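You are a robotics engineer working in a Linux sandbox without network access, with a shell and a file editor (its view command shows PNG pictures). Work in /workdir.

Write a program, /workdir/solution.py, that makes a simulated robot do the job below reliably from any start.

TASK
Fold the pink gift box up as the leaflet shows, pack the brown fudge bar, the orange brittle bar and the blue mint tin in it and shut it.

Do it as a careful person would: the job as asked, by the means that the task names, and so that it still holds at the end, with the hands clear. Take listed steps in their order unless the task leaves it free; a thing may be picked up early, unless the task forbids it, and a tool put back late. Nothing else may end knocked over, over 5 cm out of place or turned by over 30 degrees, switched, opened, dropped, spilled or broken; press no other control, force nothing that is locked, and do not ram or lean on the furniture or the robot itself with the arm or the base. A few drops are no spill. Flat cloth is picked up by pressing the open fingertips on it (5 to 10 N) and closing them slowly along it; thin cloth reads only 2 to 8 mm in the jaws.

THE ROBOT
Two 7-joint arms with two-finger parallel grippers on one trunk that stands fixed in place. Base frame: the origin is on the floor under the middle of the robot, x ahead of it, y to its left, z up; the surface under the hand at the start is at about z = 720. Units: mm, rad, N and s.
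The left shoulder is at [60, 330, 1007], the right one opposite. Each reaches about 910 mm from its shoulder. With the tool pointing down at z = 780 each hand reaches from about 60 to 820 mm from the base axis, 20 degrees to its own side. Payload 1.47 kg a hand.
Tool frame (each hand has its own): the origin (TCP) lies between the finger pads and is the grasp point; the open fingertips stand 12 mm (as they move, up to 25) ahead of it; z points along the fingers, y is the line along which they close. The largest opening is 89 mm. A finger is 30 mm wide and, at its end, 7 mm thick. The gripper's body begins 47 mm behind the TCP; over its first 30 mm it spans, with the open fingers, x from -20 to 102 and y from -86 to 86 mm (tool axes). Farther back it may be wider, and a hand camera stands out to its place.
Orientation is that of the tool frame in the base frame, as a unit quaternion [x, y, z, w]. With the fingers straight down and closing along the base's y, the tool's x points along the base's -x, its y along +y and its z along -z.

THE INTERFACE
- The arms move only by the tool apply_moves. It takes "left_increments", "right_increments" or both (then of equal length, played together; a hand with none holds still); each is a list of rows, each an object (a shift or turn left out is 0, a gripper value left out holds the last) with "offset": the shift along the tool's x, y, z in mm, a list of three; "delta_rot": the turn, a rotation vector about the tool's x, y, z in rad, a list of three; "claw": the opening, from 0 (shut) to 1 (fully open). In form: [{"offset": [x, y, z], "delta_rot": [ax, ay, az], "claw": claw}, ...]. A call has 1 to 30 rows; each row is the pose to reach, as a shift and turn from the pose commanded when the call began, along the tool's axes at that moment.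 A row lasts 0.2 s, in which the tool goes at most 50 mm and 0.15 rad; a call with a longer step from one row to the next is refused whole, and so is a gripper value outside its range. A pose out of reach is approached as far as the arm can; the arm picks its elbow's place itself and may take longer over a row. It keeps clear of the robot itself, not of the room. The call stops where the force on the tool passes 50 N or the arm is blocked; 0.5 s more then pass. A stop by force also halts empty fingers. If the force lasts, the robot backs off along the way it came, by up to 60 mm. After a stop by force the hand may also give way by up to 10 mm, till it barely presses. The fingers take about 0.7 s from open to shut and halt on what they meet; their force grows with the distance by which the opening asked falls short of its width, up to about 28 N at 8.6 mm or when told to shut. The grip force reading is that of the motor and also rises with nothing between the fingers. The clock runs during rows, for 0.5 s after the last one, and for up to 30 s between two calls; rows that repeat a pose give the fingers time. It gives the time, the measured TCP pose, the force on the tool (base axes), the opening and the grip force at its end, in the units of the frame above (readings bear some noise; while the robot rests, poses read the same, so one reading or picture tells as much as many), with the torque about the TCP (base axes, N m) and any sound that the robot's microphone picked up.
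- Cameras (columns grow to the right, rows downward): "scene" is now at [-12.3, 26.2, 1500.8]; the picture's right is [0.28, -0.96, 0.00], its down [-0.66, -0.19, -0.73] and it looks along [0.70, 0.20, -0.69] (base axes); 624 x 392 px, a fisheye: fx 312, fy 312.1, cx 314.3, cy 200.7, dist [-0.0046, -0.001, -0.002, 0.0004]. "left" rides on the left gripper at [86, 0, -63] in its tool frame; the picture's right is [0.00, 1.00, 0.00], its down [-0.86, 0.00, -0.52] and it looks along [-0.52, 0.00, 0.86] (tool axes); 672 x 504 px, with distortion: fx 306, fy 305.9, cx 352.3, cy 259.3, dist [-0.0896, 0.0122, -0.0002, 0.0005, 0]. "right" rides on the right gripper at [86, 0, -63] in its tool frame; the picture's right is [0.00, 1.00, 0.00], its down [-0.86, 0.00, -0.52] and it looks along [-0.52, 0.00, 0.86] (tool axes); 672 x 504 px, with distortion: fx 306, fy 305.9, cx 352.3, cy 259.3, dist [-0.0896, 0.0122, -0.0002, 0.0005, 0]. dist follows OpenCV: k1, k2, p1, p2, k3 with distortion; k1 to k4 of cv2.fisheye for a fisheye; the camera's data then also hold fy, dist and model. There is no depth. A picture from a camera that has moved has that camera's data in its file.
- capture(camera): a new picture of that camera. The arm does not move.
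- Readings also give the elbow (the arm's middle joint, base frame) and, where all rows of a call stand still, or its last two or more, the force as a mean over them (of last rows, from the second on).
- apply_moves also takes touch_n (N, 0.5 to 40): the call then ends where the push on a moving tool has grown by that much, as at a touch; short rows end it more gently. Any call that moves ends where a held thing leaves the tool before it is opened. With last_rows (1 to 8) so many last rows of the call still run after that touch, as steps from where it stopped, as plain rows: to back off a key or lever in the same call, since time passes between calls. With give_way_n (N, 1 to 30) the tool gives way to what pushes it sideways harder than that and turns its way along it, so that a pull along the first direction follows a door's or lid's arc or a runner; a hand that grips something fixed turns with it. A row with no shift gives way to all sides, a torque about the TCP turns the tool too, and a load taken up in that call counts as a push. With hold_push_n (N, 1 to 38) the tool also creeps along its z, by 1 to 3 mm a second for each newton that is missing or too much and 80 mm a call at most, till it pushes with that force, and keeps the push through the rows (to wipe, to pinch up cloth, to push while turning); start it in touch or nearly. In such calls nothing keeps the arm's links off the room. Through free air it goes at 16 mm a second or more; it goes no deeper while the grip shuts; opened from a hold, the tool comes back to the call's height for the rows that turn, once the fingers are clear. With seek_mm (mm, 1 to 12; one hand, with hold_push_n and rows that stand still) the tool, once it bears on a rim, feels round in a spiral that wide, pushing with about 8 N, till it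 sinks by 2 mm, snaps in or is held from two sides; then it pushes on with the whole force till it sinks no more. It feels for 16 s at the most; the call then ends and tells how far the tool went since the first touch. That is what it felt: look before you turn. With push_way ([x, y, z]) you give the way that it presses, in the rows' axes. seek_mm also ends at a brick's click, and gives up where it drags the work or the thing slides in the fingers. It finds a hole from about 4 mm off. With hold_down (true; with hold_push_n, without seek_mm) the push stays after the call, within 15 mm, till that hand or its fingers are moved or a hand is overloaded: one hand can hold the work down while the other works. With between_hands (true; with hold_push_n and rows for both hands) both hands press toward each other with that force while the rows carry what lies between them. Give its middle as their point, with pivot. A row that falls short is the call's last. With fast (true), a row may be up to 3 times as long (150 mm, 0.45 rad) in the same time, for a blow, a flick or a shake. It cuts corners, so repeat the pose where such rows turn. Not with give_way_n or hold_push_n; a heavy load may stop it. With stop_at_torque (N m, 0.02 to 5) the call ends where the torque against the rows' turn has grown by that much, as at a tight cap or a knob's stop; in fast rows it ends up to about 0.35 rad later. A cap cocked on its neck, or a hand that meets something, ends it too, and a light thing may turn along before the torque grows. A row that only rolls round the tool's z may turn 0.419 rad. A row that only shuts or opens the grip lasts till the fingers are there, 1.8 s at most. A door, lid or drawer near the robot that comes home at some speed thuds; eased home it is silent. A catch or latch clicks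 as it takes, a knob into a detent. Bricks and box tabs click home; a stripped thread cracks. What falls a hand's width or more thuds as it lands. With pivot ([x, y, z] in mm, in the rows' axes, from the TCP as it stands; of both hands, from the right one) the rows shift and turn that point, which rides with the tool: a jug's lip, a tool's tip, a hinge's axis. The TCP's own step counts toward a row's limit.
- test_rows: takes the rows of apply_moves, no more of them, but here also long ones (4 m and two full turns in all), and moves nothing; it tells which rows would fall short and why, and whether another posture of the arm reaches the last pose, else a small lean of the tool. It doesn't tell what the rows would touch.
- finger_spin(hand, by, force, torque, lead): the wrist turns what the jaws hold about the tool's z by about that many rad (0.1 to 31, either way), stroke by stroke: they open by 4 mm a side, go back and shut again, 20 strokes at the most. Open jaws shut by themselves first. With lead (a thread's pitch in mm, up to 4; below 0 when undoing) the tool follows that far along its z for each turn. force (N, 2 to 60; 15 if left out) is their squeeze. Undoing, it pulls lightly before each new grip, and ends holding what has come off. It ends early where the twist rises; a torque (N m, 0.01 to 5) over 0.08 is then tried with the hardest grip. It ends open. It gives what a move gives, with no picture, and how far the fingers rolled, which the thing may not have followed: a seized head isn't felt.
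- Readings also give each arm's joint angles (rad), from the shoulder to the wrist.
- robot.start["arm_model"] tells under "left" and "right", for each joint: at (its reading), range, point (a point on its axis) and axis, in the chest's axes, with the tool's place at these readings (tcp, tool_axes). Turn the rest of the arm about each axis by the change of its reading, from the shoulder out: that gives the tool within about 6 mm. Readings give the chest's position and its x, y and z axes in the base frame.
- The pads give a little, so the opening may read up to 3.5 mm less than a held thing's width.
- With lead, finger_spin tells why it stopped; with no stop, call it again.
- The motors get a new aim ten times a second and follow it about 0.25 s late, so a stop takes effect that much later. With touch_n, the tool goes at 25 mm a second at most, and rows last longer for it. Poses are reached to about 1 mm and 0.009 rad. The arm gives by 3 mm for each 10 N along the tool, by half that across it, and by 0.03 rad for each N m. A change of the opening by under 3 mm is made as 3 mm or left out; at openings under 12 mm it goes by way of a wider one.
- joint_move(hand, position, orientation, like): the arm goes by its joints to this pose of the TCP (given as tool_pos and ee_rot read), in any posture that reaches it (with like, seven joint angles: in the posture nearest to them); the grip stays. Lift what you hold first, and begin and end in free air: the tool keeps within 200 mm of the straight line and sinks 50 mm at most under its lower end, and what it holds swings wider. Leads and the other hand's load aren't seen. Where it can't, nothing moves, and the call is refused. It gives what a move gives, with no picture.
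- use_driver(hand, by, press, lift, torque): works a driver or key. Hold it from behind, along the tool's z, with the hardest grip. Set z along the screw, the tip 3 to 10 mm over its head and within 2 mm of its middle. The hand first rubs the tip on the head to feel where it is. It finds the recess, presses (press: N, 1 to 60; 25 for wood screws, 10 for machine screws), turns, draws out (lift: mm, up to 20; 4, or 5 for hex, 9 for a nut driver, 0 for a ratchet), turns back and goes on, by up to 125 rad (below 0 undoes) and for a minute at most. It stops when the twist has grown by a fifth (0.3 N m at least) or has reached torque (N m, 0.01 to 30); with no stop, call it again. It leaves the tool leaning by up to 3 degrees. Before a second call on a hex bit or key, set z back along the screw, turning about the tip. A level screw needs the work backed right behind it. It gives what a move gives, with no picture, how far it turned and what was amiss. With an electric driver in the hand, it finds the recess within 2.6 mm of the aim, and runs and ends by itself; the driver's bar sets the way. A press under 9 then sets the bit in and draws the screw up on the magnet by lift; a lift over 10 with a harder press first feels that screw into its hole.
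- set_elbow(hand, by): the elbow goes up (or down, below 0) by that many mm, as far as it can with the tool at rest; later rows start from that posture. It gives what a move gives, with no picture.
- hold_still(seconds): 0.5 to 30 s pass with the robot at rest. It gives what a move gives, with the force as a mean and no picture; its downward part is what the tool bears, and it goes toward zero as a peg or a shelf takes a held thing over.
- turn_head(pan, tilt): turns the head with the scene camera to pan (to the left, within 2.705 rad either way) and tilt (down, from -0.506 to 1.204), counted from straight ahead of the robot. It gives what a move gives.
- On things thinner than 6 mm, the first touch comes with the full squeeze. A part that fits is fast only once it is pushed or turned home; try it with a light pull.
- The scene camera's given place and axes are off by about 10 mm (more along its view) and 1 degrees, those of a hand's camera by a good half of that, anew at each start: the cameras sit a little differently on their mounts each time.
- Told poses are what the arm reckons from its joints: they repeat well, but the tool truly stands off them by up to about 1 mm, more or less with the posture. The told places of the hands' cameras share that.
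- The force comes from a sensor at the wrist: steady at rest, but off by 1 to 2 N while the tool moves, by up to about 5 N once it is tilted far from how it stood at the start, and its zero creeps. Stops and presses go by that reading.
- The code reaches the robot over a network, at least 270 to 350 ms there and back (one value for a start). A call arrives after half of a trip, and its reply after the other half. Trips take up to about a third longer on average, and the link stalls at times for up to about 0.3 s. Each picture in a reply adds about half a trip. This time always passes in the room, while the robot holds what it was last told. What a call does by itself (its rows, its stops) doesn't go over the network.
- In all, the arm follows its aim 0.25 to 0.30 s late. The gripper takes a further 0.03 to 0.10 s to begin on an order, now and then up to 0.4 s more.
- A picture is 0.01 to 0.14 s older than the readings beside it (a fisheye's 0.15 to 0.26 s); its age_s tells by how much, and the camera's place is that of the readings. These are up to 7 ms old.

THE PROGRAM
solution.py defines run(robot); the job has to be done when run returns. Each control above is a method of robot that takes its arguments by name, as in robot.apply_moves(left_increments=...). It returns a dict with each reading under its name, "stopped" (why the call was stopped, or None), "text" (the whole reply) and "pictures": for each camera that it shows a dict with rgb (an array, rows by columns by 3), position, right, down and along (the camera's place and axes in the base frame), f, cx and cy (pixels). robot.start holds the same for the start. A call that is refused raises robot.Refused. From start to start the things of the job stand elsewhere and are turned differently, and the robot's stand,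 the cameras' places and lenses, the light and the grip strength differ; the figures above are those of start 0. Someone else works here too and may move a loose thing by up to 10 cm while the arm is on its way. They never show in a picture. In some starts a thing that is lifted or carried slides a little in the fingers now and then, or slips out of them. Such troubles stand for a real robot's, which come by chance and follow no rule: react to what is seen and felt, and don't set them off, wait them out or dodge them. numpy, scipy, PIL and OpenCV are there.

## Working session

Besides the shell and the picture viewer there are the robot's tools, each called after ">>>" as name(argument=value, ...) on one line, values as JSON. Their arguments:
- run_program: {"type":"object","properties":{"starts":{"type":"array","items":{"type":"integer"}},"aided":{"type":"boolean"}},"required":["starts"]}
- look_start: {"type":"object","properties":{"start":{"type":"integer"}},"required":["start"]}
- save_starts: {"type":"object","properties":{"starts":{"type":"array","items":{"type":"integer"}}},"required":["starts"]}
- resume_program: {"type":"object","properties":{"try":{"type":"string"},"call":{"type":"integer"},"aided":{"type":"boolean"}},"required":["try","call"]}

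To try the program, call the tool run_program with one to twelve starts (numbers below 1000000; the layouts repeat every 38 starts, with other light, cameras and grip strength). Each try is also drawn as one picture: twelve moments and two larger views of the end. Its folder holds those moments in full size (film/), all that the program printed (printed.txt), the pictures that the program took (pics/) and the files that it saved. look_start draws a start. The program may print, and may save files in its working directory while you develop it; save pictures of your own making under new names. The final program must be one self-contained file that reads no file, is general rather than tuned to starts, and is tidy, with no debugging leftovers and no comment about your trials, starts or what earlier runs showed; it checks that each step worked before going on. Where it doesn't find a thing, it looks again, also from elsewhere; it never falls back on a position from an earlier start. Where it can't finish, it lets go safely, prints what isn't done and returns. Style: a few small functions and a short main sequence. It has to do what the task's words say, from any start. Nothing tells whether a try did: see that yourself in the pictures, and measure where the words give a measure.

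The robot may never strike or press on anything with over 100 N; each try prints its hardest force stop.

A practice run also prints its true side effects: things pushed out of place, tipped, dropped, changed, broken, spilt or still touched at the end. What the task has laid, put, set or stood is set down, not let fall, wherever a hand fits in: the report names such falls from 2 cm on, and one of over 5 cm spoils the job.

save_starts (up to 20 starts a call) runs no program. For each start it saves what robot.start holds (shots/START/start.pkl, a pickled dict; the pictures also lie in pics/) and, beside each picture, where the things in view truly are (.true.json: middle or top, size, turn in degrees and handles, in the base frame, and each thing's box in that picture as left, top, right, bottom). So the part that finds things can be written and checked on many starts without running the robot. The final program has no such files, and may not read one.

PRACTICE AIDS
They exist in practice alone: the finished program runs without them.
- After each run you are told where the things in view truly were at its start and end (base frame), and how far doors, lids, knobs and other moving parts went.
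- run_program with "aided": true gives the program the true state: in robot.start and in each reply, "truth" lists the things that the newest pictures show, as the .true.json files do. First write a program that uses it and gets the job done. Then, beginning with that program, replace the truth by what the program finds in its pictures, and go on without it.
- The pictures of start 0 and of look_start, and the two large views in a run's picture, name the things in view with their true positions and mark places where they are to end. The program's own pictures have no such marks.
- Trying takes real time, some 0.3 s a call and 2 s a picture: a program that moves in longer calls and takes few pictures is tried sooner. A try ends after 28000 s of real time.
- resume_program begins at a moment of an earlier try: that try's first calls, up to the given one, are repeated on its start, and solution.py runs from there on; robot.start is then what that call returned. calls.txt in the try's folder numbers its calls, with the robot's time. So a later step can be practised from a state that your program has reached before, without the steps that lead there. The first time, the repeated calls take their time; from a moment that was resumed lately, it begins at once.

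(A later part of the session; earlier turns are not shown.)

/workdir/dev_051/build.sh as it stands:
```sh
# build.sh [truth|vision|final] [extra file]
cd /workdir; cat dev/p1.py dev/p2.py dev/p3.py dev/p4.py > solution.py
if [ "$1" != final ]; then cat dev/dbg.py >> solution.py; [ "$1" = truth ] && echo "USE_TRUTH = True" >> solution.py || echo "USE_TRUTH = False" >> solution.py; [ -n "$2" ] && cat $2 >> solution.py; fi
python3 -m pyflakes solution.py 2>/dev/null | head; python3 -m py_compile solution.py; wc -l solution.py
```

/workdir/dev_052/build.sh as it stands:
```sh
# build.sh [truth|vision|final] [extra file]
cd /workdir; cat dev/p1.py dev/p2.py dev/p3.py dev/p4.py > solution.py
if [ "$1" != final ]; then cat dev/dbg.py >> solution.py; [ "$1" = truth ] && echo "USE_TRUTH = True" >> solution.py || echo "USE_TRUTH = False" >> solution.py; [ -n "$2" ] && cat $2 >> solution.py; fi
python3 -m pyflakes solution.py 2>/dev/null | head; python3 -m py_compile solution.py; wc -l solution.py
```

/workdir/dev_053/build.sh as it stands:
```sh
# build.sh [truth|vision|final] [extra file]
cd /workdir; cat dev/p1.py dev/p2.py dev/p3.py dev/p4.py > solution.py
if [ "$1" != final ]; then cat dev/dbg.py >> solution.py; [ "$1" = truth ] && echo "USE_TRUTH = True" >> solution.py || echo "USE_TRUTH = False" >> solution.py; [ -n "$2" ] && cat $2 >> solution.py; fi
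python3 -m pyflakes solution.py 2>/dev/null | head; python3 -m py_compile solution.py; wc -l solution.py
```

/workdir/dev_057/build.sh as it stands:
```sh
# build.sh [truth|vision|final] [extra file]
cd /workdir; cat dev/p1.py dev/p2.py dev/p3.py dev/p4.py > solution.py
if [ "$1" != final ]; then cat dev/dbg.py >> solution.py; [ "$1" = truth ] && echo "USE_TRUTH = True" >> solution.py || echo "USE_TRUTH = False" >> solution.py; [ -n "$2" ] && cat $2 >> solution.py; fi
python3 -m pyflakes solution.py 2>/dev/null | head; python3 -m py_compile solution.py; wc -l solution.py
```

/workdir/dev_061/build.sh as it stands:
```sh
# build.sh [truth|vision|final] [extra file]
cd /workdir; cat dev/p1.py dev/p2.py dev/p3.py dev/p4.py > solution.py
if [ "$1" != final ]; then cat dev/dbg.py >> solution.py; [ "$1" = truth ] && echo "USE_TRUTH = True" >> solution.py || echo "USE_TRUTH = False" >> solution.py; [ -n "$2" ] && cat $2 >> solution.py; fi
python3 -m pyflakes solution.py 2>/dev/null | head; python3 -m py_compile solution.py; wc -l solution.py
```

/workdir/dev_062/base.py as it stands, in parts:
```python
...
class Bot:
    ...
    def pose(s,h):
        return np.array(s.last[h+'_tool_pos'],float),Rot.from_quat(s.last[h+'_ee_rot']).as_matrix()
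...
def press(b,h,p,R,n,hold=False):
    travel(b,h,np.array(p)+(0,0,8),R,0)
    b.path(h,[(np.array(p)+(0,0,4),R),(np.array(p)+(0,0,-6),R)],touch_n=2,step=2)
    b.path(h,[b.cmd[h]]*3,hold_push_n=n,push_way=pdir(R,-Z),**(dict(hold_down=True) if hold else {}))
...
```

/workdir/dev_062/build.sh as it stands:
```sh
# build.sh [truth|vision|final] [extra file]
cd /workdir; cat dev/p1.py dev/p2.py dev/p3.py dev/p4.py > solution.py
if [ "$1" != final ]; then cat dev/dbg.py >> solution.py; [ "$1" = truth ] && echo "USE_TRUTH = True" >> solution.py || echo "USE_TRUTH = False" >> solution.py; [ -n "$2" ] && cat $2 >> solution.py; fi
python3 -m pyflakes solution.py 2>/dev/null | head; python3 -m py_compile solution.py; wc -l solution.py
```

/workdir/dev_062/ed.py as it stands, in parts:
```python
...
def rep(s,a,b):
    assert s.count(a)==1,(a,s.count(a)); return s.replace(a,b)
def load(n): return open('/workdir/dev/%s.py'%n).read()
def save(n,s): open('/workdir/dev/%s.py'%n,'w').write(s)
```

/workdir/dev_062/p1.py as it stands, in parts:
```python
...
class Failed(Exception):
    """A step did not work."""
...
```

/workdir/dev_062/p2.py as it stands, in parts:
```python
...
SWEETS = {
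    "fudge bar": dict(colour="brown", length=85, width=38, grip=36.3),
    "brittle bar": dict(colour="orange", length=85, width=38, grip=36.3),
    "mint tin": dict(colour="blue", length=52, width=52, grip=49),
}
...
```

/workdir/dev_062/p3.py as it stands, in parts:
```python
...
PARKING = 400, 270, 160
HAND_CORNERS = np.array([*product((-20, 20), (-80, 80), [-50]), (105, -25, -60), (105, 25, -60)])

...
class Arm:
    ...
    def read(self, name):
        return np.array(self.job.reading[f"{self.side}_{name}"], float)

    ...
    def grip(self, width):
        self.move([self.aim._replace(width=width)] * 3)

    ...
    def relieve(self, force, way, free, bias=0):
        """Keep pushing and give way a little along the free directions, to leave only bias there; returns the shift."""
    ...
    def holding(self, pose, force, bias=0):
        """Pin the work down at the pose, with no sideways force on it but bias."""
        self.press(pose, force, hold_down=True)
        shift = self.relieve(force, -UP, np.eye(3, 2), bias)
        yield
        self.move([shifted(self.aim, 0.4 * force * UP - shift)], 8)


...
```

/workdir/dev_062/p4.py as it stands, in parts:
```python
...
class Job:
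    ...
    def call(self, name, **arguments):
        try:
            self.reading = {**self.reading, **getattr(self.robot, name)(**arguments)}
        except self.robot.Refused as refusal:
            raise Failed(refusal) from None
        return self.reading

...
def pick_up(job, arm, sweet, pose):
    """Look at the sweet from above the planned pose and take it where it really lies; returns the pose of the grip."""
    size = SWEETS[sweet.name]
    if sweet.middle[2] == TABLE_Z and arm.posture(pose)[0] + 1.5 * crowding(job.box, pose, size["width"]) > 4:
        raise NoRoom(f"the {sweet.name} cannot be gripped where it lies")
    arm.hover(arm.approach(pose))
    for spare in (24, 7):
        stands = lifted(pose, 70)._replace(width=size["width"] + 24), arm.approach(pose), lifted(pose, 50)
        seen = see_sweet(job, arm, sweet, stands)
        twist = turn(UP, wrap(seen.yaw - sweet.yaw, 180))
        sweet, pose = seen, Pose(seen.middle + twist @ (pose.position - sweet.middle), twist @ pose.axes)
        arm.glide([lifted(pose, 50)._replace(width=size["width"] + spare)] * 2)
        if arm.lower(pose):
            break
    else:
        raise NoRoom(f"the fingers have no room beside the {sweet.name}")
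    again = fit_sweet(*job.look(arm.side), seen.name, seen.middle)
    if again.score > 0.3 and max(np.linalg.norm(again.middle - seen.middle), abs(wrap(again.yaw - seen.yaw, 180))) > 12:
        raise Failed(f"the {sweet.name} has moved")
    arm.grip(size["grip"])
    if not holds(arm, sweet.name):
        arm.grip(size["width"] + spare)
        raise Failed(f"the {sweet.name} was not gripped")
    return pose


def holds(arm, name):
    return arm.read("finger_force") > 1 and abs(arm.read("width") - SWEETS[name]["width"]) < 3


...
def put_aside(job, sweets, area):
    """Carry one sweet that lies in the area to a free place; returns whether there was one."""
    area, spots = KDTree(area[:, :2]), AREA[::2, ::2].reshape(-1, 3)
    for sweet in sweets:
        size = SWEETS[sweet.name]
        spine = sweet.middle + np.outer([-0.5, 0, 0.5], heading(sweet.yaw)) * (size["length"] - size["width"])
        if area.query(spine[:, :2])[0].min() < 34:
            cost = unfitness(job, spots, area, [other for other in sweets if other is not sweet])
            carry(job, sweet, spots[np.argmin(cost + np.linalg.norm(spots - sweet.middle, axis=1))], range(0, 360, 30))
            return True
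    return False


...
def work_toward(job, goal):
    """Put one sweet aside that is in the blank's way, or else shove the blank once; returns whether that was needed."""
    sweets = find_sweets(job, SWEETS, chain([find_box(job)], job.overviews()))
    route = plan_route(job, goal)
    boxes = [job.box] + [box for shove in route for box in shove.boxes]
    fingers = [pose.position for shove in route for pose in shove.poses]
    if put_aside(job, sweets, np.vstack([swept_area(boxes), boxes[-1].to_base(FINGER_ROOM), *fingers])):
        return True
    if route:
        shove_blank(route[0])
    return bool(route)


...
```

```bash
cd /workdir && cat dev/p1.py; cat dev/ed.py; cat dev/mockall.sh; cat dev/mock.py
```

```text
"""Fold the gift box from its flat blank, pack the sweets in it and shut it.

Lengths are in mm and angles in degrees. Box axes: origin under the middle of the base,
y toward the lid, x toward the side nearest the robot, z up.
"""
from collections import namedtuple
from contextlib import contextmanager, suppress
from itertools import accumulate, chain, product

import cv2
import numpy as np
from scipy.ndimage import binary_fill_holes, map_coordinates
from scipy.signal import fftconvolve
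from scipy.spatial import KDTree
from scipy.spatial.transform import Rotation

TABLE_Z = 720.0
CARD = 3.0
UP = np.array([0.0, 0.0, 1.0])


class Failed(Exception):
    """A step did not work."""


class NoRoom(Failed):
    """The fingers cannot get at a sweet."""


# ---------------------------------------------------------------- geometry

def sin(a):
    return np.sin(np.radians(a))


def cos(a):
    return np.cos(np.radians(a))


def unit(v):
    return v / np.linalg.norm(v, axis=-1, keepdims=True)


def heading(a):
    return np.array([cos(a), sin(a), 0.0])


def azimuth(v):
    return np.degrees(np.arctan2(v[1], v[0]))


def wrap(a, period=360):
    return (a + period / 2) % period - period / 2


def turn(axis, a):
    k = np.cross(np.eye(3), axis)
    return np.eye(3) + sin(a) * k + (1 - cos(a)) * k @ k


# ---------------------------------------------------------------- the box

def panel(parent, hinge, out, *rows):
    """A panel from rows of (distance from its hinge, from, to), the last two across the panel."""
    hinge = np.array([*hinge, CARD / 2])
    along = heading(out)
    across = np.abs(heading(out + 90))
    corners = np.array([hinge + d * along + w * across for d, *ends in rows for w in ends])
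    corners = corners[np.argsort(azimuth((corners - corners.mean(0)).T))]
    normals = unit(np.cross(np.roll(corners, -1, 0) - corners, UP))
    return dict(parent=parent, hinge=hinge, out=out, length=rows[-1][0], corners=corners, normals=normals)


def blank_panels():
    """All panels of the flat blank, each after the one that it hangs on; faces and creases are pink, cut edges not."""
    panels = {
        "base": panel(None, (0, -56.6), 90, (0, -81.5, 81.5), (113.2, -81.5, 81.5)),
        "front": panel("base", (0, -56.6), 270, (0, -82, 82), (39, -82, 82)),
        "top": panel("front", (0, -95.6), 270, (0, -79.5, 79.5), (6.8, -79.5, 79.5)),
        "inner": panel("top", (0, -102.4), 270, (0, -79, 79), (37.2, -76.5, 76.5)),
        "back": panel("base", (0, 56.7), 90, (0, -82, 82), (39, -82, 82)),
        "lid": panel("back", (0, 95.7), 90, (0, -78.5, 78.5), (102.9, -78.5, 78.5)),
        "flap": panel("lid", (0, 198.6), 90, (0, -72, 72), (30.4, -61, 61)),
    }
    for side, s in (("near", 1), ("far", -1)):
        out = 90 - 90 * s
        ear = (0, 85 * s, 119 * s), (29, 85 * s, 119 * s)
        panels[side + " side"] = panel("base", (81.5 * s, 0), out, (0, -54, 54), (39.5, -54, 54))
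        panels[side + " wing"] = panel(
            "lid", (77 * s, 0), out, (0, 102, 191.5), (10, 105, 188), (22, 117, 183.6), (31.7, 136.5, 180))
        panels[side + " tab"] = panel("inner", (0, -139.5), 270, (0, 30 * s, 61 * s), (2.5, 30 * s, 61 * s))
        panels[side + " front ear"] = panel(
            side + " side", (0, -53.2), 270, *ear, (50, 85 * s, 109.5 * s))
        panels[side + " back ear"] = panel(
            side + " side", (0, 53.2), 90, *ear, (45.8, 85 * s, 109.5 * s))
    for name, p in panels.items():
        creases = [p["out"] + 180] + [q["out"] for q in panels.values() if q["parent"] == name and q["length"] > CARD]
        p["pink"] = np.r_[True, True, [max(normal @ heading(a) for a in creases) > 0.999 for normal in p["normals"]]]
    return panels


PANELS = blank_panels()


class Box:
    """Where the box lies and how far each panel is folded."""

    def __init__(self, x, y, yaw, angles=()):
        self.origin = np.array([x, y, TABLE_Z])
        self.yaw = yaw
        self.angles = {**dict.fromkeys(PANELS, 0.0), **dict(angles)}
        self.mirror = 1 if cos(yaw) < 0 else -1
        self.axes = turn(UP, yaw) * [self.mirror, 1, 1]

    def changed(self, shift=(0, 0, 0), angles=()):
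        return Box(*np.add([*self.origin[:2], self.yaw], shift), {**self.angles, **dict(angles)})

    def to_base(self, points):
        return self.origin + np.asarray(points, float) @ self.axes.T

    def to_box(self, points):
        return (points - self.origin) @ self.axes

    def placements(self):
        """For each panel, the rotation and shift that take it from the flat blank to the base frame."""
        placed = {None: (self.axes, self.origin)}
        for name, p in PANELS.items():
            rot, shift = placed[p["parent"]]
            fold = turn(heading(p["out"] - 90), self.angles[name]) if self.angles[name] else np.eye(3)
            placed[name] = rot @ fold, shift + rot @ (p["hinge"] - fold @ p["hinge"])
        del placed[None]
        return placed

    def outlines(self):
        return [PANELS[name]["corners"] @ rot.T + shift for name, (rot, shift) in self.placements().items()]

    def faces_seen(self, eye, rays):
        """For each ray the index of the panel that it meets first, else -1, and whether that is pink there."""
        nearest, seen, pink = (np.full(len(rays), value) for value in (np.inf, -1, False))
        for index, (name, (rot, shift)) in enumerate(self.placements().items()):
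            p = PANELS[name]
            normals = np.vstack([UP, -UP, p["normals"]])
            room = np.r_[CARD, 0, (p["normals"] * p["corners"]).sum(1)] - normals @ rot.T @ (eye - shift)
            rate = rays @ rot @ normals.T + 1e-12
            enter = np.where(rate < 0, room / rate, -np.inf)
            leave = np.where(rate > 0, room / rate, np.inf).min(1)
            hit = enter.max(1) < np.minimum(leave, nearest)
            nearest[hit], seen[hit], pink[hit] = enter.max(1)[hit], index, p["pink"][enter.argmax(1)[hit]]
        return seen, pink

def cut(s,a,b,new):
    i=s.index(a); j=s.index(b,i); return s[:i]+new+s[j:]
def rep(s,a,b):
    assert s.count(a)==1,(a,s.count(a)); return s.replace(a,b)
def load(n): return open('/workdir/dev/%s.py'%n).read()
def save(n,s): open('/workdir/dev/%s.py'%n,'w').write(s)
cd /workdir; (ARMS=5 python3 dev/mock.py $(seq 0 18) > /tmp/m1.txt 2>&1 & ARMS=5 python3 dev/mock.py $(seq 19 37) > /tmp/m2.txt 2>&1; wait); cat /tmp/m1.txt /tmp/m2.txt | uniq | grep -v 'wall.*overviews/park/hover:l' | grep -B1 -v '^[0-9]' | grep -v '^--' | cut -c1-170 | head -60; grep -E '^(24|33) ' /tmp/m2.txt
import pickle,json,time,sys,traceback,os
exec(''.join(open('/workdir/dev/p%d.py'%i).read() for i in (1,2,3,4)))
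np.set_printoptions(precision=1,suppress=True,linewidth=200)
def caps(m,q,chest,w):
    t,P,A=arm_shape(m,q); P=P+chest; p=t.position+chest; T=lambda *a:p+t.axes@np.array(a,float)
    fa=P[4]+A[4]*250*np.sign((P[3]-P[4])@A[4])
    segs=[(P[0],P[2],55),(P[3],fa,48),(fa,P[4],45),(P[4],P[6],45),(P[6]-t.axes[:,2]*110,T(0,0,-120),42),(T(0,-30-w/3,-70),T(0,30+w/3,-70),24),(T(30,0,-75),T(85,0,-68),22),(T(0,0,-40),T(0,0,10),15)]
    return np.vstack([np.c_[np.linspace(a,b,8),np.full(8,r)] for a,b,r in segs])
CUR=[]; VV=namedtuple('VV','camera mount white')
class Mock:
    class Refused(Exception): pass
    def __init__(s,n):
        st=pickle.load(open(f'/workdir/shots/{n}/start.pkl','rb')); s.start=st; s.T={}
        for c in ('scene','left','right'):
            for t in json.load(open(f'/workdir/shots/{n}/pics/000_{c}.true.json'))['things']: s.T[t['name']]=t
        s.m={h:{k:np.array(v) for k,v in st['arm_model'][h].items()} for h in ('left','right')}
        s.q={h:np.array(st[h+'_joint angles']) for h in s.m}; s.w={h:89. for h in s.m}; s.chest=np.array(st['chest position']); s.t=0; s.log={}; s.table=None; s.pics=0
    def pose(s,h): return shifted(arm_shape(s.m[h],s.q[h])[0],s.chest)
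    def reply(s,stopped=None):
        r=dict(stopped=stopped,text='',clock=s.t); s.t+=0.9
        for h in s.m:
            p=s.pose(h); r.update({h+'_tool_pos':p.position,h+'_ee_rot':Rotation.from_matrix(p.axes).as_quat(),h+'_ft_force':np.zeros(3),h+'_width':s.w[h]+1 if s.w[h] else 9.5,h+'_finger_force':6})
        return r
    def check(s,h):
        st=[f.name for f in traceback.extract_stack()]; i=st.index('run'); tag=st[i+1]; where='/'.join(x for x in st[i+2:-3] if x not in('achieve','<lambda>'))+':'+h[0]
        a,b=(caps(s.m[k],s.q[k],s.chest,s.w[k]) for k in s.m)
        d=(np.linalg.norm(a[:,None,:3]-b[:,:3],axis=2)-a[:,3:]-b[:,3]).min(); c=np.vstack([a[8:],b[8:]])
        for k,v in (('arms',d),('wall',(s.table.to_wall(c[:,:3])-c[:,3]).min()),('lim',100*np.min((s.q[h][:,None]-s.m[h]['range'])*[1,-1]))):
            if v<s.log.get((tag,k),(1e9,))[0]: s.log[tag,k]=(v,where)
    def joint_move(s,hand,position,orientation,like):
        q0=s.q[hand]; z=min(s.pose(hand).position[2],position[2]); lo=1e9
        for t in np.linspace(0,1,14)[1:]: s.q[hand]=q0+t*(np.array(like)-q0); s.check(hand); lo=min(lo,s.pose(hand).position[2])
        if lo<z-22 and lo<830: print('   sink %.0f to %.0f'%(z-lo,lo),[f.name for f in traceback.extract_stack()][-6:-3])
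        s.t+=1.5+np.abs(like-q0).max(); return s.reply()
    def apply_moves(s,touch_n=None,**kw):
        h='left' if 'left_increments' in kw else 'right'; rows=kw[h+'_increments']; p0=s.pose(h); json.dumps(kw); assert len(rows)<=30
        for k,r in enumerate(rows):
            g=Pose(p0.position+p0.axes@r['offset']-s.chest,p0.axes@Rotation.from_rotvec(r['delta_rot']).as_matrix()); s.t+=0.2
            if 'claw' in r: s.w[h]=89*r['claw']; assert 0<=r['claw']<=1
            for _ in range(12):
                t,P,A=arm_shape(s.m[h],s.q[h]); e=np.r_[(g.position-t.position)/300,t.axes@rotation_between(t,g)]
                if np.linalg.norm(e)<1e-4: break
                J=np.c_[np.cross(A,t.position-P)/300,A].T; s.q[h]=s.q[h]+J.T@np.linalg.solve(J@J.T+1e-5*np.eye(6),e)
            else: print('   SHORT',[f.name for f in traceback.extract_stack()][-7:-3])
            if k%3==0 or k==len(rows)-1: s.check(h)
            p=s.pose(h)
            if touch_n and (p.position+p.axes@[0,0,tip_length(s.w[h])])[2]-15*abs(p.axes[2,0])<720.5: return s.reply('touch')
        return s.reply()
    def hold_still(s,seconds): s.t+=seconds; return s.reply()
    def turn_head(s,**k): return s.reply()
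def main(n):
    global fit_sweet,look_round,find_box,check_box,look_inside,spread_bars,find_sweets,see_sweet,see_box,shove_blank,carry,fit_box,is_shown,work_place
    R=Mock(n); t=R.T['pink gift box']; S=dict(box=Box(*t['centre'][:2],t['yaw']).changed(np.random.randn(3)*[7,7,1]*float(os.environ.get('NOISE',0)))); ev=[]
    sw={k:Sweet(k,np.r_[R.T[x]['centre'][:2],720.],R.T[x]['yaw']) for k,x in zip(SWEETS,('brown fudge bar','orange brittle bar','blue mint tin'))}
    def look(job,*c): R.pics+=len(c) or 3; return [VV(k,0,0) for k in c]
    Job.look=look; Job.glance=lambda job,pan:View('scene',pickle.load(open(f'/workdir/shots/{n%38}/start.pkl','rb'))['pictures']['scene'],np.zeros(6)); look_round=lambda job:(find_box(job),list(job.overviews())); fit_box=lambda v,b,*a,**k:b
    def find_box(job): R.table=job.table; next(job.overviews()); job.box=S['box']
    find_sweets=lambda job,names,ov:(next(ov),[sw[k] for k in names])[1]; check_box=lambda job,*c:job.look(*c); is_shown=lambda *a:True; fit_sweet=lambda *a:sw[a[-2]]._replace(score=1) if not CUR else CUR[0]._replace(score=1)
    def see_box(job,stand,folds=()):
        stand(job); job.look()
        for f in folds: job.box=job.box.changed(angles=f)
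    def look_inside(job): see_box(job,stand_over); return {k:v for k,v in sw.items() if v.middle[2]>721}
    def spread_bars(job,arm):
        O['spread_bars'](job,arm)
        for k,x in zip(SWEETS,(-50,50)): sw[k]=sw[k]._replace(middle=job.box.to_base((x,5,3)))
    def shove_blank(sh): job=sh.arm.job; O['shove_blank'](sh); b=S['box']=sh.boxes[-1].changed(np.random.randn(3)*[7,7,3]*float(os.environ.get('NOISE',0))); ev.append('%s%s%.0f(%.1f)'%(sh.arm.side[0],'D' if len(sh.poses)==2 else 'S',np.linalg.norm(b.origin-job.box.origin) if len(sh.poses)==2 else b.yaw-job.box.yaw,sh.cost))
    def carry(job,s,goal,cams,*a): 
        c,*p=plan_carry(job,s,goal,cams); ev.append('%s:%s%d[%.1f]'%(p[0].side[0],s.name[0],round(np.degrees(np.arcsin(p[1][0].axes[2,0]))),c)+('>%d,%d'%tuple(goal[:2]) if len(cams)>2 else '')); r=O['carry'](job,s,goal,cams,*a); sw[s.name]=Sweet(s.name,goal,azimuth(p[1][-1].axes[:,0])); return r
    t0=time.time(); run(R); b=S['box']
    print(n,'%d,%d,%d'%(*t['centre'][:2],t['yaw']),'-> %d,%d,%d'%(*b.origin[:2],wrap(b.yaw)),*ev,'t=%d pics=%d'%(R.t,R.pics))
    for (tag,k),(v,w) in R.log.items():
        if v<LIM[k]: print('     ',tag,k,round(v),w)
O=dict(spread_bars=spread_bars,shove_blank=shove_blank,carry=carry); LIM=dict(arms=float(os.environ.get('ARMS',30)),wall=15,lim=8)
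_p=print
def print(*a):
    if 'is folded' not in str(a[0]): _p(*a,flush=True)
for n in map(int,sys.argv[1:]): main(n)
```

```bash
cd /workdir && grep -n -A8 '^SWEETS' dev/p2.py && python3 - <<'E'
exec(open('dev/ed.py').read())
s=load('p3')
s=rep(s,'''        """Pin the work down at the pose, with no sideways force on it but bias."""
        self.press(pose, force, hold_down=True)
        shift = self.relieve(force, -UP, np.eye(3, 2), bias)
        yield
''','''        """Pin the work down at the pose, with no sideways force on it but bias; a stretched arm has to press less."""
        for force in np.multiply(force, (1, 0.9, 0.8)):
            self.press(pose, force, hold_down=True)
            with suppress(Failed):
                shift = self.relieve(force, -UP, np.eye(3, 2), bias)
                break
        else:
            raise Failed("the card could not be pinned down")
        yield
''')
save('p3',s)
s=load('p4')
s=rep(s,'''        if area.query(spine[:, :2])[0].min() < 34:''','''        if area.query(spine[:, :2])[0].min() < size["width"] / 2 + 15:''')
s=rep(s,'''    fingers = [pose.position for shove in route for pose in shove.poses]
''','''    fingers = [pose.position + FINGER_CORNERS @ pose.axes.T for shove in route for pose in shove.poses]
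''')
s=rep(s,'''    arm.grip(size["grip"])
    if not holds(arm, sweet.name):
        arm.grip(size["width"] + spare)
        raise Failed(f"the {sweet.name} was not gripped")
    return pose


def holds(arm, name):
    return arm.read("finger_force") > 1 and abs(arm.read("width") - SWEETS[name]["width"]) < 3
''','''    for squeeze in (0, 0.6, 1.2):
        arm.grip(size["grip"] - squeeze)
        job.call("hold_still", seconds=0.5)
        if holds(arm, sweet.name, 1.8):
            return pose
        arm.grip(size["width"] + spare)
    raise Failed(f"the {sweet.name} was not gripped")


def holds(arm, name, force=0.7):
    return arm.read("finger_force") > force and abs(arm.read("width") - SWEETS[name]["width"]) < 3
''')
save('p4',s)
s=load('p3')
s=rep(s,'''HAND_CORNERS =''','''FINGER_CORNERS = np.array([*product((-FINGER, FINGER), (-12, 12), [0])])
HAND_CORNERS =''')
save('p3',s)
E
cp /tmp/m1.txt /tmp/m1_old.txt; cp /tmp/m2.txt /tmp/m2_old.txt; bash dev/mockall.sh
```

```text
286:SWEETS = {
287-    "fudge bar": dict(colour="brown", length=85, width=38, grip=36.3),
288-    "brittle bar": dict(colour="orange", length=85, width=38, grip=36.3),
289-    "mint tin": dict(colour="blue", length=52, width=52, grip=49),
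290-}
291-
292-
293-def match_outline(image, outline, yaws, prior=lambda pattern: 1):
294-    """The score, cell and yaw at which an outline (complex numbers, in cells) lies best on the image's edges."""
11 546,-45,-70 -> 536,12,0 r:b0[-0.2]>420,-270 rS50(0.0) rS20(-0.2) rD170(0.3) l:f0[0.0] r:b0[-0.1] r:m-20[0.6] t=977 pics=106
      pack_sweets wall 12 pack_next/carry/carry/pick_up/hover:r
18 589,-183,-63 -> 530,-19,-180 r:f0[-0.2]>430,-380 rS-50(-0.1) rS-50(0.3) rD137(-0.0) rS-17(-0.2) rD29(-0.0) r:f0[-0.2] r:b0[-0.1] r:m20[0.3] t=1033 pics=110
   sink 25 to 795 ['carry', 'carry', 'bring']
24 647,259,26 -> 520,80,5 l:f0[-0.1]>340,300 r:b0[0.0]>650,-110 lS-21(-0.4) lD170(-0.2) lD65(-0.0) l:f0[-0.1] r:b-20[0.9] l:m35[0.9] t=1000 pics=110
33 532,-515,-37 -> 487,-99,173 r:f0[-0.0]>710,-200 r:b0[-0.5]>310,-550 r:m20[0.1]>840,-300 rS-50(-0.3) rD170(-0.4) rS-50(-0.4) rS-50(-0.5) rD170(-0.2) rD51(-0.1) r:f0[-0.1] r:b-20[0.4] r:m20[0.5] t=1134 pics=120
```

```bash
cd /workdir && diff <(cat /tmp/m1_old.txt /tmp/m2_old.txt | grep '^[0-9]' | sed 's/ t=.*//') <(cat /tmp/m1.txt /tmp/m2.txt | grep '^[0-9]'| sed 's/ t=.*//') | cut -c1-220; sed -n 280,389p dev/p2.py
```

```text
5c5
< 4 653,-289,169 -> 530,-20,-180 l:f0[-0.1]>380,150 r:b0[-0.0]>330,-110 rS11(-0.2) rD170(-0.2) rD131(-0.0) l:f0[0.0] r:b0[0.0] r:m20[0.4]
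---
> 4 653,-289,169 -> 530,-20,-180 l:f0[-0.1]>380,150 r:b0[-0.0]>330,-110 r:m20[0.3]>810,-90 rS11(-0.2) rD170(-0.2) rD131(-0.0) l:f0[0.0] r:b0[0.0] r:m20[0.5]
8,9c8,9
< 7 588,-177,-20 -> 530,20,0 l:f0[-0.1]>690,260 r:b0[-0.2]>410,-330 rS20(-0.3) rD170(0.1) lD55(0.0) l:f0[-0.1] r:b0[-0.1] r:m20[0.4]
< 8 586,-113,176 -> 532,-20,176 r:b0[-0.2]>410,-330 rD107(0.0) r:f35[1.8] r:b0[-0.1] r:m0[-0.0]
---
> 7 588,-177,-20 -> 530,20,0 l:f0[-0.1]>690,260 r:b0[-0.2]>410,-340 rS20(-0.3) rD170(0.1) lD55(0.0) l:f0[-0.1] r:b0[-0.1] r:m20[0.4]
> 8 586,-113,176 -> 532,-20,176 r:b0[-0.2]>410,-330 r:m0[-0.2]>760,-250 rD107(0.0) r:f35[1.8] r:b0[-0.1] r:m0[-0.1]
12c12
< 11 546,-45,-70 -> 536,12,0 r:b0[-0.2]>430,-260 rS50(0.0) rS20(-0.2) rD170(0.3) l:f0[0.0] r:b0[-0.1] r:m-20[0.6]
---
> 11 546,-45,-70 -> 536,12,0 r:b0[-0.2]>420,-270 rS50(0.0) rS20(-0.2) rD170(0.3) l:f0[0.0] r:b0[-0.1] r:m-20[0.6]
17c17
< 16 594,-157,-43 -> 520,-20,5 r:f0[-0.1]>360,-210 rS48(-0.2) rD170(0.0) lD59(0.1) r:f0[-0.1] r:b0[-0.2] r:m20[0.3]
---
> 16 594,-157,-43 -> 520,-20,5 r:f0[-0.1]>360,-240 rS48(-0.2) rD170(0.0) lD59(0.1) r:f0[-0.1] r:b0[-0.2] r:m20[0.3]
19c19
< 18 589,-183,-63 -> 530,-19,-180 r:f0[-0.2]>440,-370 rS-50(-0.1) rS-50(0.3) rD137(-0.0) rS-17(-0.2) rD29(-0.0) r:f0[-0.2] r:b0[-0.1] r:m20[0.3]
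---
> 18 589,-183,-63 -> 530,-19,-180 r:f0[-0.2]>430,-380 rS-50(-0.1) rS-50(0.3) rD137(-0.0) rS-17(-0.2) rD29(-0.0) r:f0[-0.2] r:b0[-0.1] r:m20[0.3]
21c21
< 20 545,-60,-74 -> 528,-18,0 r:m0[-0.3]>520,-340 rS50(0.0) rS24(-0.2) rD170(0.1) r:f0[0.0] r:b0[-0.0] r:m0[-0.2]
---
> 20 545,-60,-74 -> 528,-18,0 r:m0[-0.3]>540,-350 rS50(0.0) rS24(-0.2) rD170(0.1) r:f0[0.0] r:b0[-0.0] r:m0[-0.2]
23c23
< 22 618,-228,-36 -> 520,-10,0 r:f35[1.5]>360,-180 r:b-20[1.1]>380,-300 r:m20[0.0]>810,-440 rS36(0.7) rD170(-0.0) lD118(0.1) r:f20[2.1] r:b0[0.5] r:m20[0.3]
---
> 22 618,-228,-36 -> 520,-10,0 r:f35[1.5]>360,-180 r:b-20[1.7]>360,-300 r:m20[0.0]>810,-440 rS36(0.7) rD170(-0.0) lD118(0.1) r:f20[2.1] r:b0[0.9] r:m20[0.3]
27c27
< 26 537,-226,-89 -> 530,-20,-180 l:f0[-0.1]>370,140 r:b0[-0.3]>340,-360 rS-50(-0.2) rS-41(-0.1) rD150(-0.0) l:f0[0.0] r:b0[-0.1] r:m0[-0.2]
---
> 26 537,-226,-89 -> 530,-20,-180 l:f0[-0.1]>370,140 r:b0[-0.4]>350,-410 rS-50(-0.2) rS-41(-0.1) rD150(-0.0) l:f0[0.0] r:b0[-0.2] r:m0[-0.2]
30c30
< 29 552,-246,-50 -> 520,0,0 l:f0[-0.0]>720,100 r:b0[-0.3]>690,-390 rS50(-0.2) rD170(0.0) lD57(0.1) l:f0[0.0] r:b0[-0.2] r:m0[-0.1]
---
> 29 552,-246,-50 -> 520,0,0 l:f0[-0.0]>720,100 r:b0[-0.3]>690,-390 r:m20[0.2]>810,-340 rS50(-0.2) rD170(0.0) lD57(0.1) l:f0[0.0] r:b0[-0.2] r:m20[0.3]
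34c34
< 33 532,-515,-37 -> 487,-99,173 r:f0[-0.2]>310,-550 r:b0[-0.3]>710,-200 r:m20[0.0]>830,-330 rS-50(-0.3) rD170(-0.4) rS-50(-0.4) rS-50(-0.5) rD170(-0.2) rD51(-0.1) r:f-20[0.4] r:b0[-0.1] r:m20[0.5]
---
> 33 532,-515,-37 -> 487,-99,173 r:f0[-0.0]>710,-200 r:b0[-0.5]>310,-550 r:m20[0.1]>840,-300 rS-50(-0.3) rD170(-0.4) rS-50(-0.4) rS-50(-0.5) rD170(-0.2) rD51(-0.1) r:f0[-0.1] r:b-20[0.4] r:m20[0.5]
36,37c36,37
< 35 562,-52,108 -> 530,-20,-180 l:f0[0.1]>300,70 r:b0[0.2]>340,-280 r:m20[0.6]>710,130 rS50(0.7) rS22(-0.2) rD108(-0.0) l:f0[0.1] r:b0[-0.1] l:m0[0.0]
< 36 539,19,-108 -> 530,-20,-180 l:b0[0.0]>300,80 rD85(0.0) rS-50(3.9) lS-22(-0.1) rD77(-0.0) l:f0[-0.0] l:b0[0.1] r:m0[0.0]
---
> 35 562,-52,108 -> 530,-20,-180 l:f0[0.1]>300,100 r:b0[0.2]>340,-280 r:m20[0.6]>710,130 rS50(0.7) rS22(-0.2) rD108(-0.0) l:f0[0.0] r:b0[-0.1] l:m0[0.0]
> 36 539,19,-108 -> 530,-20,-180 l:b0[0.0]>300,100 rD85(0.0) rS-50(3.9) lS-22(-0.1) rD77(-0.0) l:f0[-0.0] l:b0[0.0] r:m0[0.0]
# ---------------------------------------------------------------- finding the table and the sweets

TABLE_WIDTH = 800
TABLE_DEPTH = 700
SWEET_HEIGHT = 16
Sweet = namedtuple("Sweet", "name middle yaw score", defaults=[None, 0, 0])
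SWEETS = {
    "fudge bar": dict(colour="brown", length=85, width=38, grip=36.3),
    "brittle bar": dict(colour="orange", length=85, width=38, grip=36.3),
    "mint tin": dict(colour="blue", length=52, width=52, grip=49),
}


def match_outline(image, outline, yaws, prior=lambda pattern: 1):
    """The score, cell and yaw at which an outline (complex numbers, in cells) lies best on the image's edges."""
    dx, dy = np.gradient(np.atleast_3d(image), axis=(0, 1))
    edges = ((dx + 1j * dy) ** 2).mean(2)
    edges = np.complex64(edges / (np.abs(edges) + 0.025**2))
    half = int(np.abs(outline).max()) + 2
    best = []
    for yaw in yaws:
        line = outline * np.exp(1j * np.radians(yaw)) + (half + 0.5) * (1 + 1j)
        way = 1j * np.diff(line)
        pattern = np.zeros((2 * half + 1,) * 2, np.complex64)
        np.add.at(pattern, (np.int32(line.real[1:]), np.int32(line.imag[1:])), way.conj() / way / len(way))
        score = fftconvolve(edges, pattern[::-1, ::-1], "same").real * prior(pattern)
        best.append((score.max(), peak(score), yaw))
    return max(best)


def polyline(*corners):
    return np.concatenate([np.linspace(a, b, int(abs(b - a)), endpoint=False) for a, b in zip(corners, corners[1:])])


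class Table:
    """The table top, found by its near left corner, and the cloth that lies on it."""

    def __init__(self, view):
        rgb = view.colours_at(AREA)
        spread = rgb.max(2) - rgb.min(2)
        plain = (rgb.min(2) > 0.55) & (spread < 0.1) | (colour_match(rgb, "pink") > 0.5) & (rgb.min(2) > 0.5)
        plain = without_specks(plain, 5)
        corner = polyline(600 / CELL, 0, -600j / CELL) - (300 - 300j) / CELL
        _, _, yaw = match_outline(blur(plain, 2.5), corner, range(-60, 61, 4))
        self.score, cell, self.yaw = match_outline(blur(plain, 1.0) / 5, corner, np.arange(yaw - 4, yaw + 4.1))
        self.corner = AREA[cell] + turn(UP, self.yaw) @ [-300, 300, 0]
        teal = (rgb[..., 1] > 1.6 * rgb[..., 0] + 0.05) & (rgb[..., 2] < 1.25 * rgb[..., 1]) & (self.room(AREA) > 0)
        self.cloth = KDTree(AREA[cv2.medianBlur(np.uint8(teal), 5) > 0])

    def to_table(self, points):
        return (points - self.corner) @ turn(UP, self.yaw)

    def to_wall(self, points):
        return TABLE_WIDTH + self.to_table(points)[..., 1]

    def room(self, points):
        """How far the points lie inside the table's edges."""
        local = self.to_table(points)
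        return np.min([local[..., 0], TABLE_DEPTH - local[..., 0], -local[..., 1], self.to_wall(points)], 0)

    def free(self, points):
        """How far the points lie from the table's edges and from the cloth."""
        return np.minimum(self.room(points), self.cloth.query(points)[0] - 15)


def spot_sweet(views, name, table):
    """Places on the table where a blob has the sweet's colour and size, the best first."""
    spots = []
    for view in views:
        match = colour_match(view.colours_at(AREA + SWEET_HEIGHT / 2 * UP), SWEETS[name]["colour"])
        match = np.maximum(blur(match * (table.room(AREA) > 10), 12 / CELL), 0)
        spots.append(cv2.dilate(blur(match, 10 / CELL) - blur(match, 50 / CELL), np.ones((3, 3))))
    score = np.mean(spots, 0) + np.max(spots, 0)
    peaks = score == cv2.dilate(score, np.ones((15, 15)))
    places = []
    for place in AREA[peaks][np.argsort(-score[peaks])[:40]]:
        if all(np.linalg.norm(place - other) > 30 for other in places):
            places.append(place)
    return places[:4]


def fit_sweet(view, name, near):
    """The sweet as the outline of its top face shows it, close to a rough place."""
    length, width = SWEETS[name]["length"], SWEETS[name]["width"]
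    points = grid(near, 80, 1.0, near[2] + SWEET_HEIGHT)
    if length == width:
        outline, yaws = width / 2 * np.exp(1j * np.linspace(0, 2 * np.pi, 160)), [0]
    else:
        c = (length + 1j * width - 2 - 2j) / 2
        outline, yaws = polyline(c, -c.conjugate(), -c, c.conjugate(), c), range(0, 180, 3)
    rgb = view.colours_at(points)
    colour = colour_match(rgb, SWEETS[name]["colour"])
    close = ramp(np.linalg.norm((points - near)[..., :2], axis=2), 70, 20)

    def prior(pattern):
        inside = binary_fill_holes(cv2.dilate(np.abs(pattern), None))
        return close * ramp(cv2.filter2D(colour, -1, inside / inside.sum()), 0.02, 0.15)

    score, cell, yaw = match_outline(blur(rgb, 0.8), outline, yaws, prior)
    return Sweet(name, points[cell] - SWEET_HEIGHT * UP, yaw, score)


def clearest(things, enough=np.inf):
    """The first of the things that scores enough, else the one that scores best."""
    seen = []
    for thing in things:
        if thing.score > enough:
            return thing
        seen.append(thing)
    return max(seen, key=lambda thing: thing.score)
```

```bash
cd /workdir && bash dev/build.sh final && mkdir -p dev_065 && cp dev/p?.py dev_065/ && awk 'length>120' solution.py | wc -l
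```

```text
1638 solution.py
0
```

>>> run_program(starts=[112,113,138,143,147,141,134,118,122,114,115,116])

```text
start 112: the program ran to its end; ended at 1094 s after 500 calls; force stops 0; side effects: none; picture: runs/065_start112/film.png
truly, at the start (base frame, mm): pink gift box middle [539.0, 19.0, 721.0], turned -108.0 degrees; brown fudge bar middle [375.0, 187.0, 728.0], turned 133.0 degrees; pink gift box inside top [540.0, 18.0, 723.0], turned -108.0 degrees; orange brittle bar middle [337.0, 15.0, 728.0], turned -116.0 degrees; blue mint tin middle [662.0, -295.0, 728.0], turned 61.0 degrees; pink gift box right front ear middle [433.0, -53.0, 721.0], turned to -0.0 degrees (shut 90.0, open 0.0); pink gift box left side middle [570.0, 115.0, 721.0], turned to -0.0 degrees (shut 90.0, open 0.0); pink gift box left front ear middle [497.0, 139.0, 721.0], turned to -0.0 degrees (shut 90.0, open 0.0); pink gift box left back ear middle [642.0, 91.0, 721.0], turned to 0.0 degrees (shut 90.0, open 0.0); pink gift box right side middle [507.0, -77.0, 721.0], turned to -0.0 degrees (shut 90.0, open 0.0); pink gift box left lid wing middle [709.0, 58.0, 721.0], turned to 0.0 degrees (shut 90.0, open 0.0); pink gift box right back ear middle [579.0, -101.0, 721.0], turned to 0.0 degrees (shut 90.0, open 0.0); pink gift box inner wall middle [423.0, 57.0, 721.0], turned to 0.0 degrees (shut 90.0, open 0.0); pink gift box wall top middle [444.0, 50.0, 721.0], turned to -0.0 degrees (shut 90.0, open 0.0); pink gift box front wall middle [466.0, 43.0, 721.0], turned to -0.0 degrees (shut 90.0, open 0.0); pink gift box back wall middle [611.0, -5.0, 721.0], turned to 0.0 degrees (shut 90.0, open 0.0)
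truly, at the end (base frame, mm): pink gift box inside top [549.0, -21.0, 723.0], turned 179.0 degrees; pink gift box back wall middle [548.0, -77.0, 741.0], turned to 86.8 degrees (shut 90.0, open 0.0); pink gift box right lid wing middle [473.0, -23.0, 746.0], turned to 94.9 degrees (shut 90.0, open 0.0); pink gift box wall top middle [550.0, 35.0, 761.0], turned to 80.8 degrees (shut 90.0, open 0.0); pink gift box right side middle [468.0, -18.0, 741.0], turned to 90.9 degrees (shut 90.0, open 0.0); pink gift box lid middle [549.0, -26.0, 760.0], turned to 93.8 degrees (shut 90.0, open 0.0); pink gift box front wall middle [550.0, 38.0, 741.0], turned to 89.3 degrees (shut 90.0, open 0.0); pink gift box inner wall middle [549.0, 31.0, 742.0], turned to 98.0 degrees (shut 90.0, open 0.0); pink gift box lid flap middle [549.0, 26.0, 744.0], turned to 85.5 degrees (shut 90.0, open 0.0)
truly, parts that move: pink gift box right front ear turns from 90 (shut) to 0 (open) degrees: -0 at the start, -73.3 to 154.6 on the way, 89.5 at the end; pink gift box left side turns from 90 (shut) to 0 (open) degrees: -0 at the start, -0 to 159.8 on the way, 90.9 at the end; pink gift box left front ear turns from 90 (shut) to 0 (open) degrees: -0 at the start, -76.6 to 152.8 on the way, 89.5 at the end; pink gift box left back ear turns from 90 (shut) to 0 (open) degrees: 0 at the start, -76.6 to 153.4 on the way, 89.3 at the end; pink gift box right side turns from 90 (shut) to 0 (open) degrees: -0 at the start, -0 to 158.8 on the way, 90.9 at the end; pink gift box left lid wing turns from 90 (shut) to 0 (open) degrees: 0 at the start, 0 to 169.1 on the way, 99.7 at the end; pink gift box right back ear turns from 90 (shut) to 0 (open) degrees: 0 at the start, -73.3 to 153.6 on the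 way, 89.3 at the end; pink gift box inner wall turns from 90 (shut) to 0 (open) degrees: 0 at the start, 0 to 108.1 on the way, 98 at the end
Trying again to lay the blank ready: the brittle bar was not gripped
The box is folded, packed and shut.

start 113: the program ran to its end; ended at 1247 s after 574 calls; force stops 0; side effects: none; picture: runs/065_start113/film.png
truly, at the start (base frame, mm): pink gift box middle [591.0, -105.0, 721.0], turned 126.0 degrees; brown fudge bar middle [306.0, 111.0, 728.0], turned -142.0 degrees; pink gift box inside top [590.0, -106.0, 723.0], turned 126.0 degrees; orange brittle bar middle [317.0, -62.0, 728.0], turned 44.0 degrees; blue mint tin middle [816.0, -301.0, 728.0], turned -71.0 degrees; pink gift box right side middle [531.0, -24.0, 721.0], turned to -0.0 degrees (shut 90.0, open 0.0); pink gift box right front ear middle [594.0, 22.0, 721.0], turned to -0.0 degrees (shut 90.0, open 0.0); pink gift box right back ear middle [471.0, -69.0, 721.0], turned to 0.0 degrees (shut 90.0, open 0.0); pink gift box right lid wing middle [417.0, -121.0, 721.0], turned to 0.0 degrees (shut 90.0, open 0.0); pink gift box front wall middle [653.0, -60.0, 721.0], turned to -0.0 degrees (shut 90.0, open 0.0); pink gift box wall top middle [671.0, -46.0, 721.0], turned to -0.0 degrees (shut 90.0, open 0.0); pink gift box lid flap middle [419.0, -232.0, 721.0], turned to 0.0 degrees (shut 90.0, open 0.0); pink gift box inner wall middle [689.0, -33.0, 721.0], turned to 0.0 degrees (shut 90.0, open 0.0); pink gift box back wall middle [530.0, -151.0, 721.0], turned to 0.0 degrees (shut 90.0, open 0.0); pink gift box lid middle [473.0, -193.0, 721.0], turned to 0.0 degrees (shut 90.0, open 0.0); pink gift box left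 lid wing middle [525.0, -267.0, 721.0], turned to 0.0 degrees (shut 90.0, open 0.0)
truly, at the end (base frame, mm): pink gift box inside top [544.0, -27.0, 723.0], turned 179.0 degrees; pink gift box back wall middle [544.0, -83.0, 741.0], turned to 86.8 degrees (shut 90.0, open 0.0); pink gift box right lid wing middle [468.0, -29.0, 746.0], turned to 94.5 degrees (shut 90.0, open 0.0); pink gift box right side middle [463.0, -24.0, 741.0], turned to 90.8 degrees (shut 90.0, open 0.0); pink gift box lid middle [544.0, -33.0, 760.0], turned to 93.6 degrees (shut 90.0, open 0.0); pink gift box wall top middle [545.0, 28.0, 761.0], turned to 80.8 degrees (shut 90.0, open 0.0); pink gift box front wall middle [545.0, 31.0, 741.0], turned to 89.3 degrees (shut 90.0, open 0.0); pink gift box inner wall middle [545.0, 24.0, 742.0], turned to 98.0 degrees (shut 90.0, open 0.0); pink gift box lid flap middle [545.0, 20.0, 745.0], turned to 85.7 degrees (shut 90.0, open 0.0)
truly, parts that move: pink gift box right side turns from 90 (shut) to 0 (open) degrees: -0 at the start, -0 to 158.6 on the way, 90.8 at the end; pink gift box right front ear turns from 90 (shut) to 0 (open) degrees: -0 at the start, -72.8 to 154.6 on the way, 89.5 at the end; pink gift box right back ear turns from 90 (shut) to 0 (open) degrees: 0 at the start, -72.7 to 156.2 on the way, 89.3 at the end; pink gift box right lid wing turns from 90 (shut) to 0 (open) degrees: 0 at the start, 0 to 159.2 on the way, 94.5 at the end; pink gift box front wall turns from 90 (shut) to 0 (open) degrees: -0 at the start, -0 to 90.8 on the way, 89.3 at the end; pink gift box wall top turns from 90 (shut) to 0 (open) degrees: -0 at the start, -0 to 98.6 on the way, 80.8 at the end; pink gift box lid flap turns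 from 90 (shut) to 0 (open) degrees: 0 at the start, 0 to 114.5 on the way, 85.7 at the end; pink gift box inner wall turns from 90 (shut) to 0 (open) degrees: 0 at the start, 0 to 109 on the way, 98 at the end
The box is folded, packed and shut.

start 138: the program ran to its end; ended at 1324 s after 607 calls; force stops 0; side effects: none; picture: runs/065_start138/film.png
truly, at the start (base frame, mm): pink gift box middle [647.0, 259.0, 721.0], turned 26.0 degrees; brown fudge bar middle [418.0, 158.0, 728.0], turned 13.0 degrees; pink gift box inside top [646.0, 260.0, 723.0], turned 26.0 degrees; orange brittle bar middle [565.0, -5.0, 728.0], turned 38.0 degrees; blue mint tin middle [822.0, 20.0, 728.0], turned 161.0 degrees; pink gift box left back ear middle [523.0, 282.0, 721.0], turned to 0.0 degrees (shut 90.0, open 0.0); pink gift box left lid wing middle [500.0, 353.0, 721.0], turned to 0.0 degrees (shut 90.0, open 0.0); pink gift box left side middle [556.0, 214.0, 721.0], turned to -0.0 degrees (shut 90.0, open 0.0); pink gift box left front ear middle [590.0, 145.0, 721.0], turned to -0.0 degrees (shut 90.0, open 0.0); pink gift box lid middle [582.0, 391.0, 721.0], turned to 0.0 degrees (shut 90.0, open 0.0); pink gift box back wall middle [614.0, 327.0, 721.0], turned to 0.0 degrees (shut 90.0, open 0.0); pink gift box lid flap middle [553.0, 451.0, 721.0], turned to 0.0 degrees (shut 90.0, open 0.0); pink gift box inner wall middle [700.0, 149.0, 721.0], turned to 0.0 degrees (shut 90.0, open 0.0); pink gift box wall top middle [691.0, 169.0, 721.0], turned to -0.0 degrees (shut 90.0, open 0.0)
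truly, at the end (base frame, mm): pink gift box inside top [540.0, 88.0, 723.0], turned 8.0 degrees; pink gift box back wall middle [532.0, 144.0, 741.0], turned to 86.8 degrees (shut 90.0, open 0.0); pink gift box left lid wing middle [463.0, 81.0, 746.0], turned to 92.2 degrees (shut 90.0, open 0.0); pink gift box lid middle [539.0, 94.0, 760.0], turned to 93.9 degrees (shut 90.0, open 0.0); pink gift box left side middle [459.0, 75.0, 741.0], turned to 90.8 degrees (shut 90.0, open 0.0); pink gift box wall top middle [547.0, 34.0, 761.0], turned to 80.8 degrees (shut 90.0, open 0.0); pink gift box lid flap middle [546.0, 42.0, 744.0], turned to 85.4 degrees (shut 90.0, open 0.0); pink gift box inner wall middle [547.0, 37.0, 742.0], turned to 98.0 degrees (shut 90.0, open 0.0); pink gift box right side middle [620.0, 98.0, 741.0], turned to 90.4 degrees (shut 90.0, open 0.0); pink gift box front wall middle [548.0, 30.0, 741.0], turned to 89.3 degrees (shut 90.0, open 0.0)
truly, parts that move: pink gift box left back ear turns from 90 (shut) to 0 (open) degrees: 0 at the start, -72.6 to 154.8 on the way, 89.3 at the end; pink gift box left lid wing turns from 90 (shut) to 0 (open) degrees: 0 at the start, 0 to 156.2 on the way, 92.2 at the end; pink gift box left side turns from 90 (shut) to 0 (open) degrees: -0 at the start, -0 to 158.6 on the way, 90.8 at the end; pink gift box left front ear turns from 90 (shut) to 0 (open) degrees: -0 at the start, -72.7 to 153.1 on the way, 89.5 at the end; pink gift box lid turns from 90 (shut) to 0 (open) degrees: 0 at the start, 0 to 93.9 on the way, 93.9 at the end; pink gift box back wall turns from 90 (shut) to 0 (open) degrees: 0 at the start, -0.2 to 91 on the way, 86.8 at the end; pink gift box lid flap turns from 90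 (shut) to 0 (open) degrees: 0 at the start, 0 to 114.7 on the way, 85.4 at the end; pink gift box inner wall turns from 90 (shut) to 0 (open) degrees: 0 at the start, 0 to 108.9 on the way, 98 at the end
Trying again to pack the brittle bar: the brittle bar was not gripped
The box is folded, packed and shut.

start 143: the program ran to its end; ended at 1223 s after 566 calls; force stops 0; side effects: none; picture: runs/065_start143/film.png
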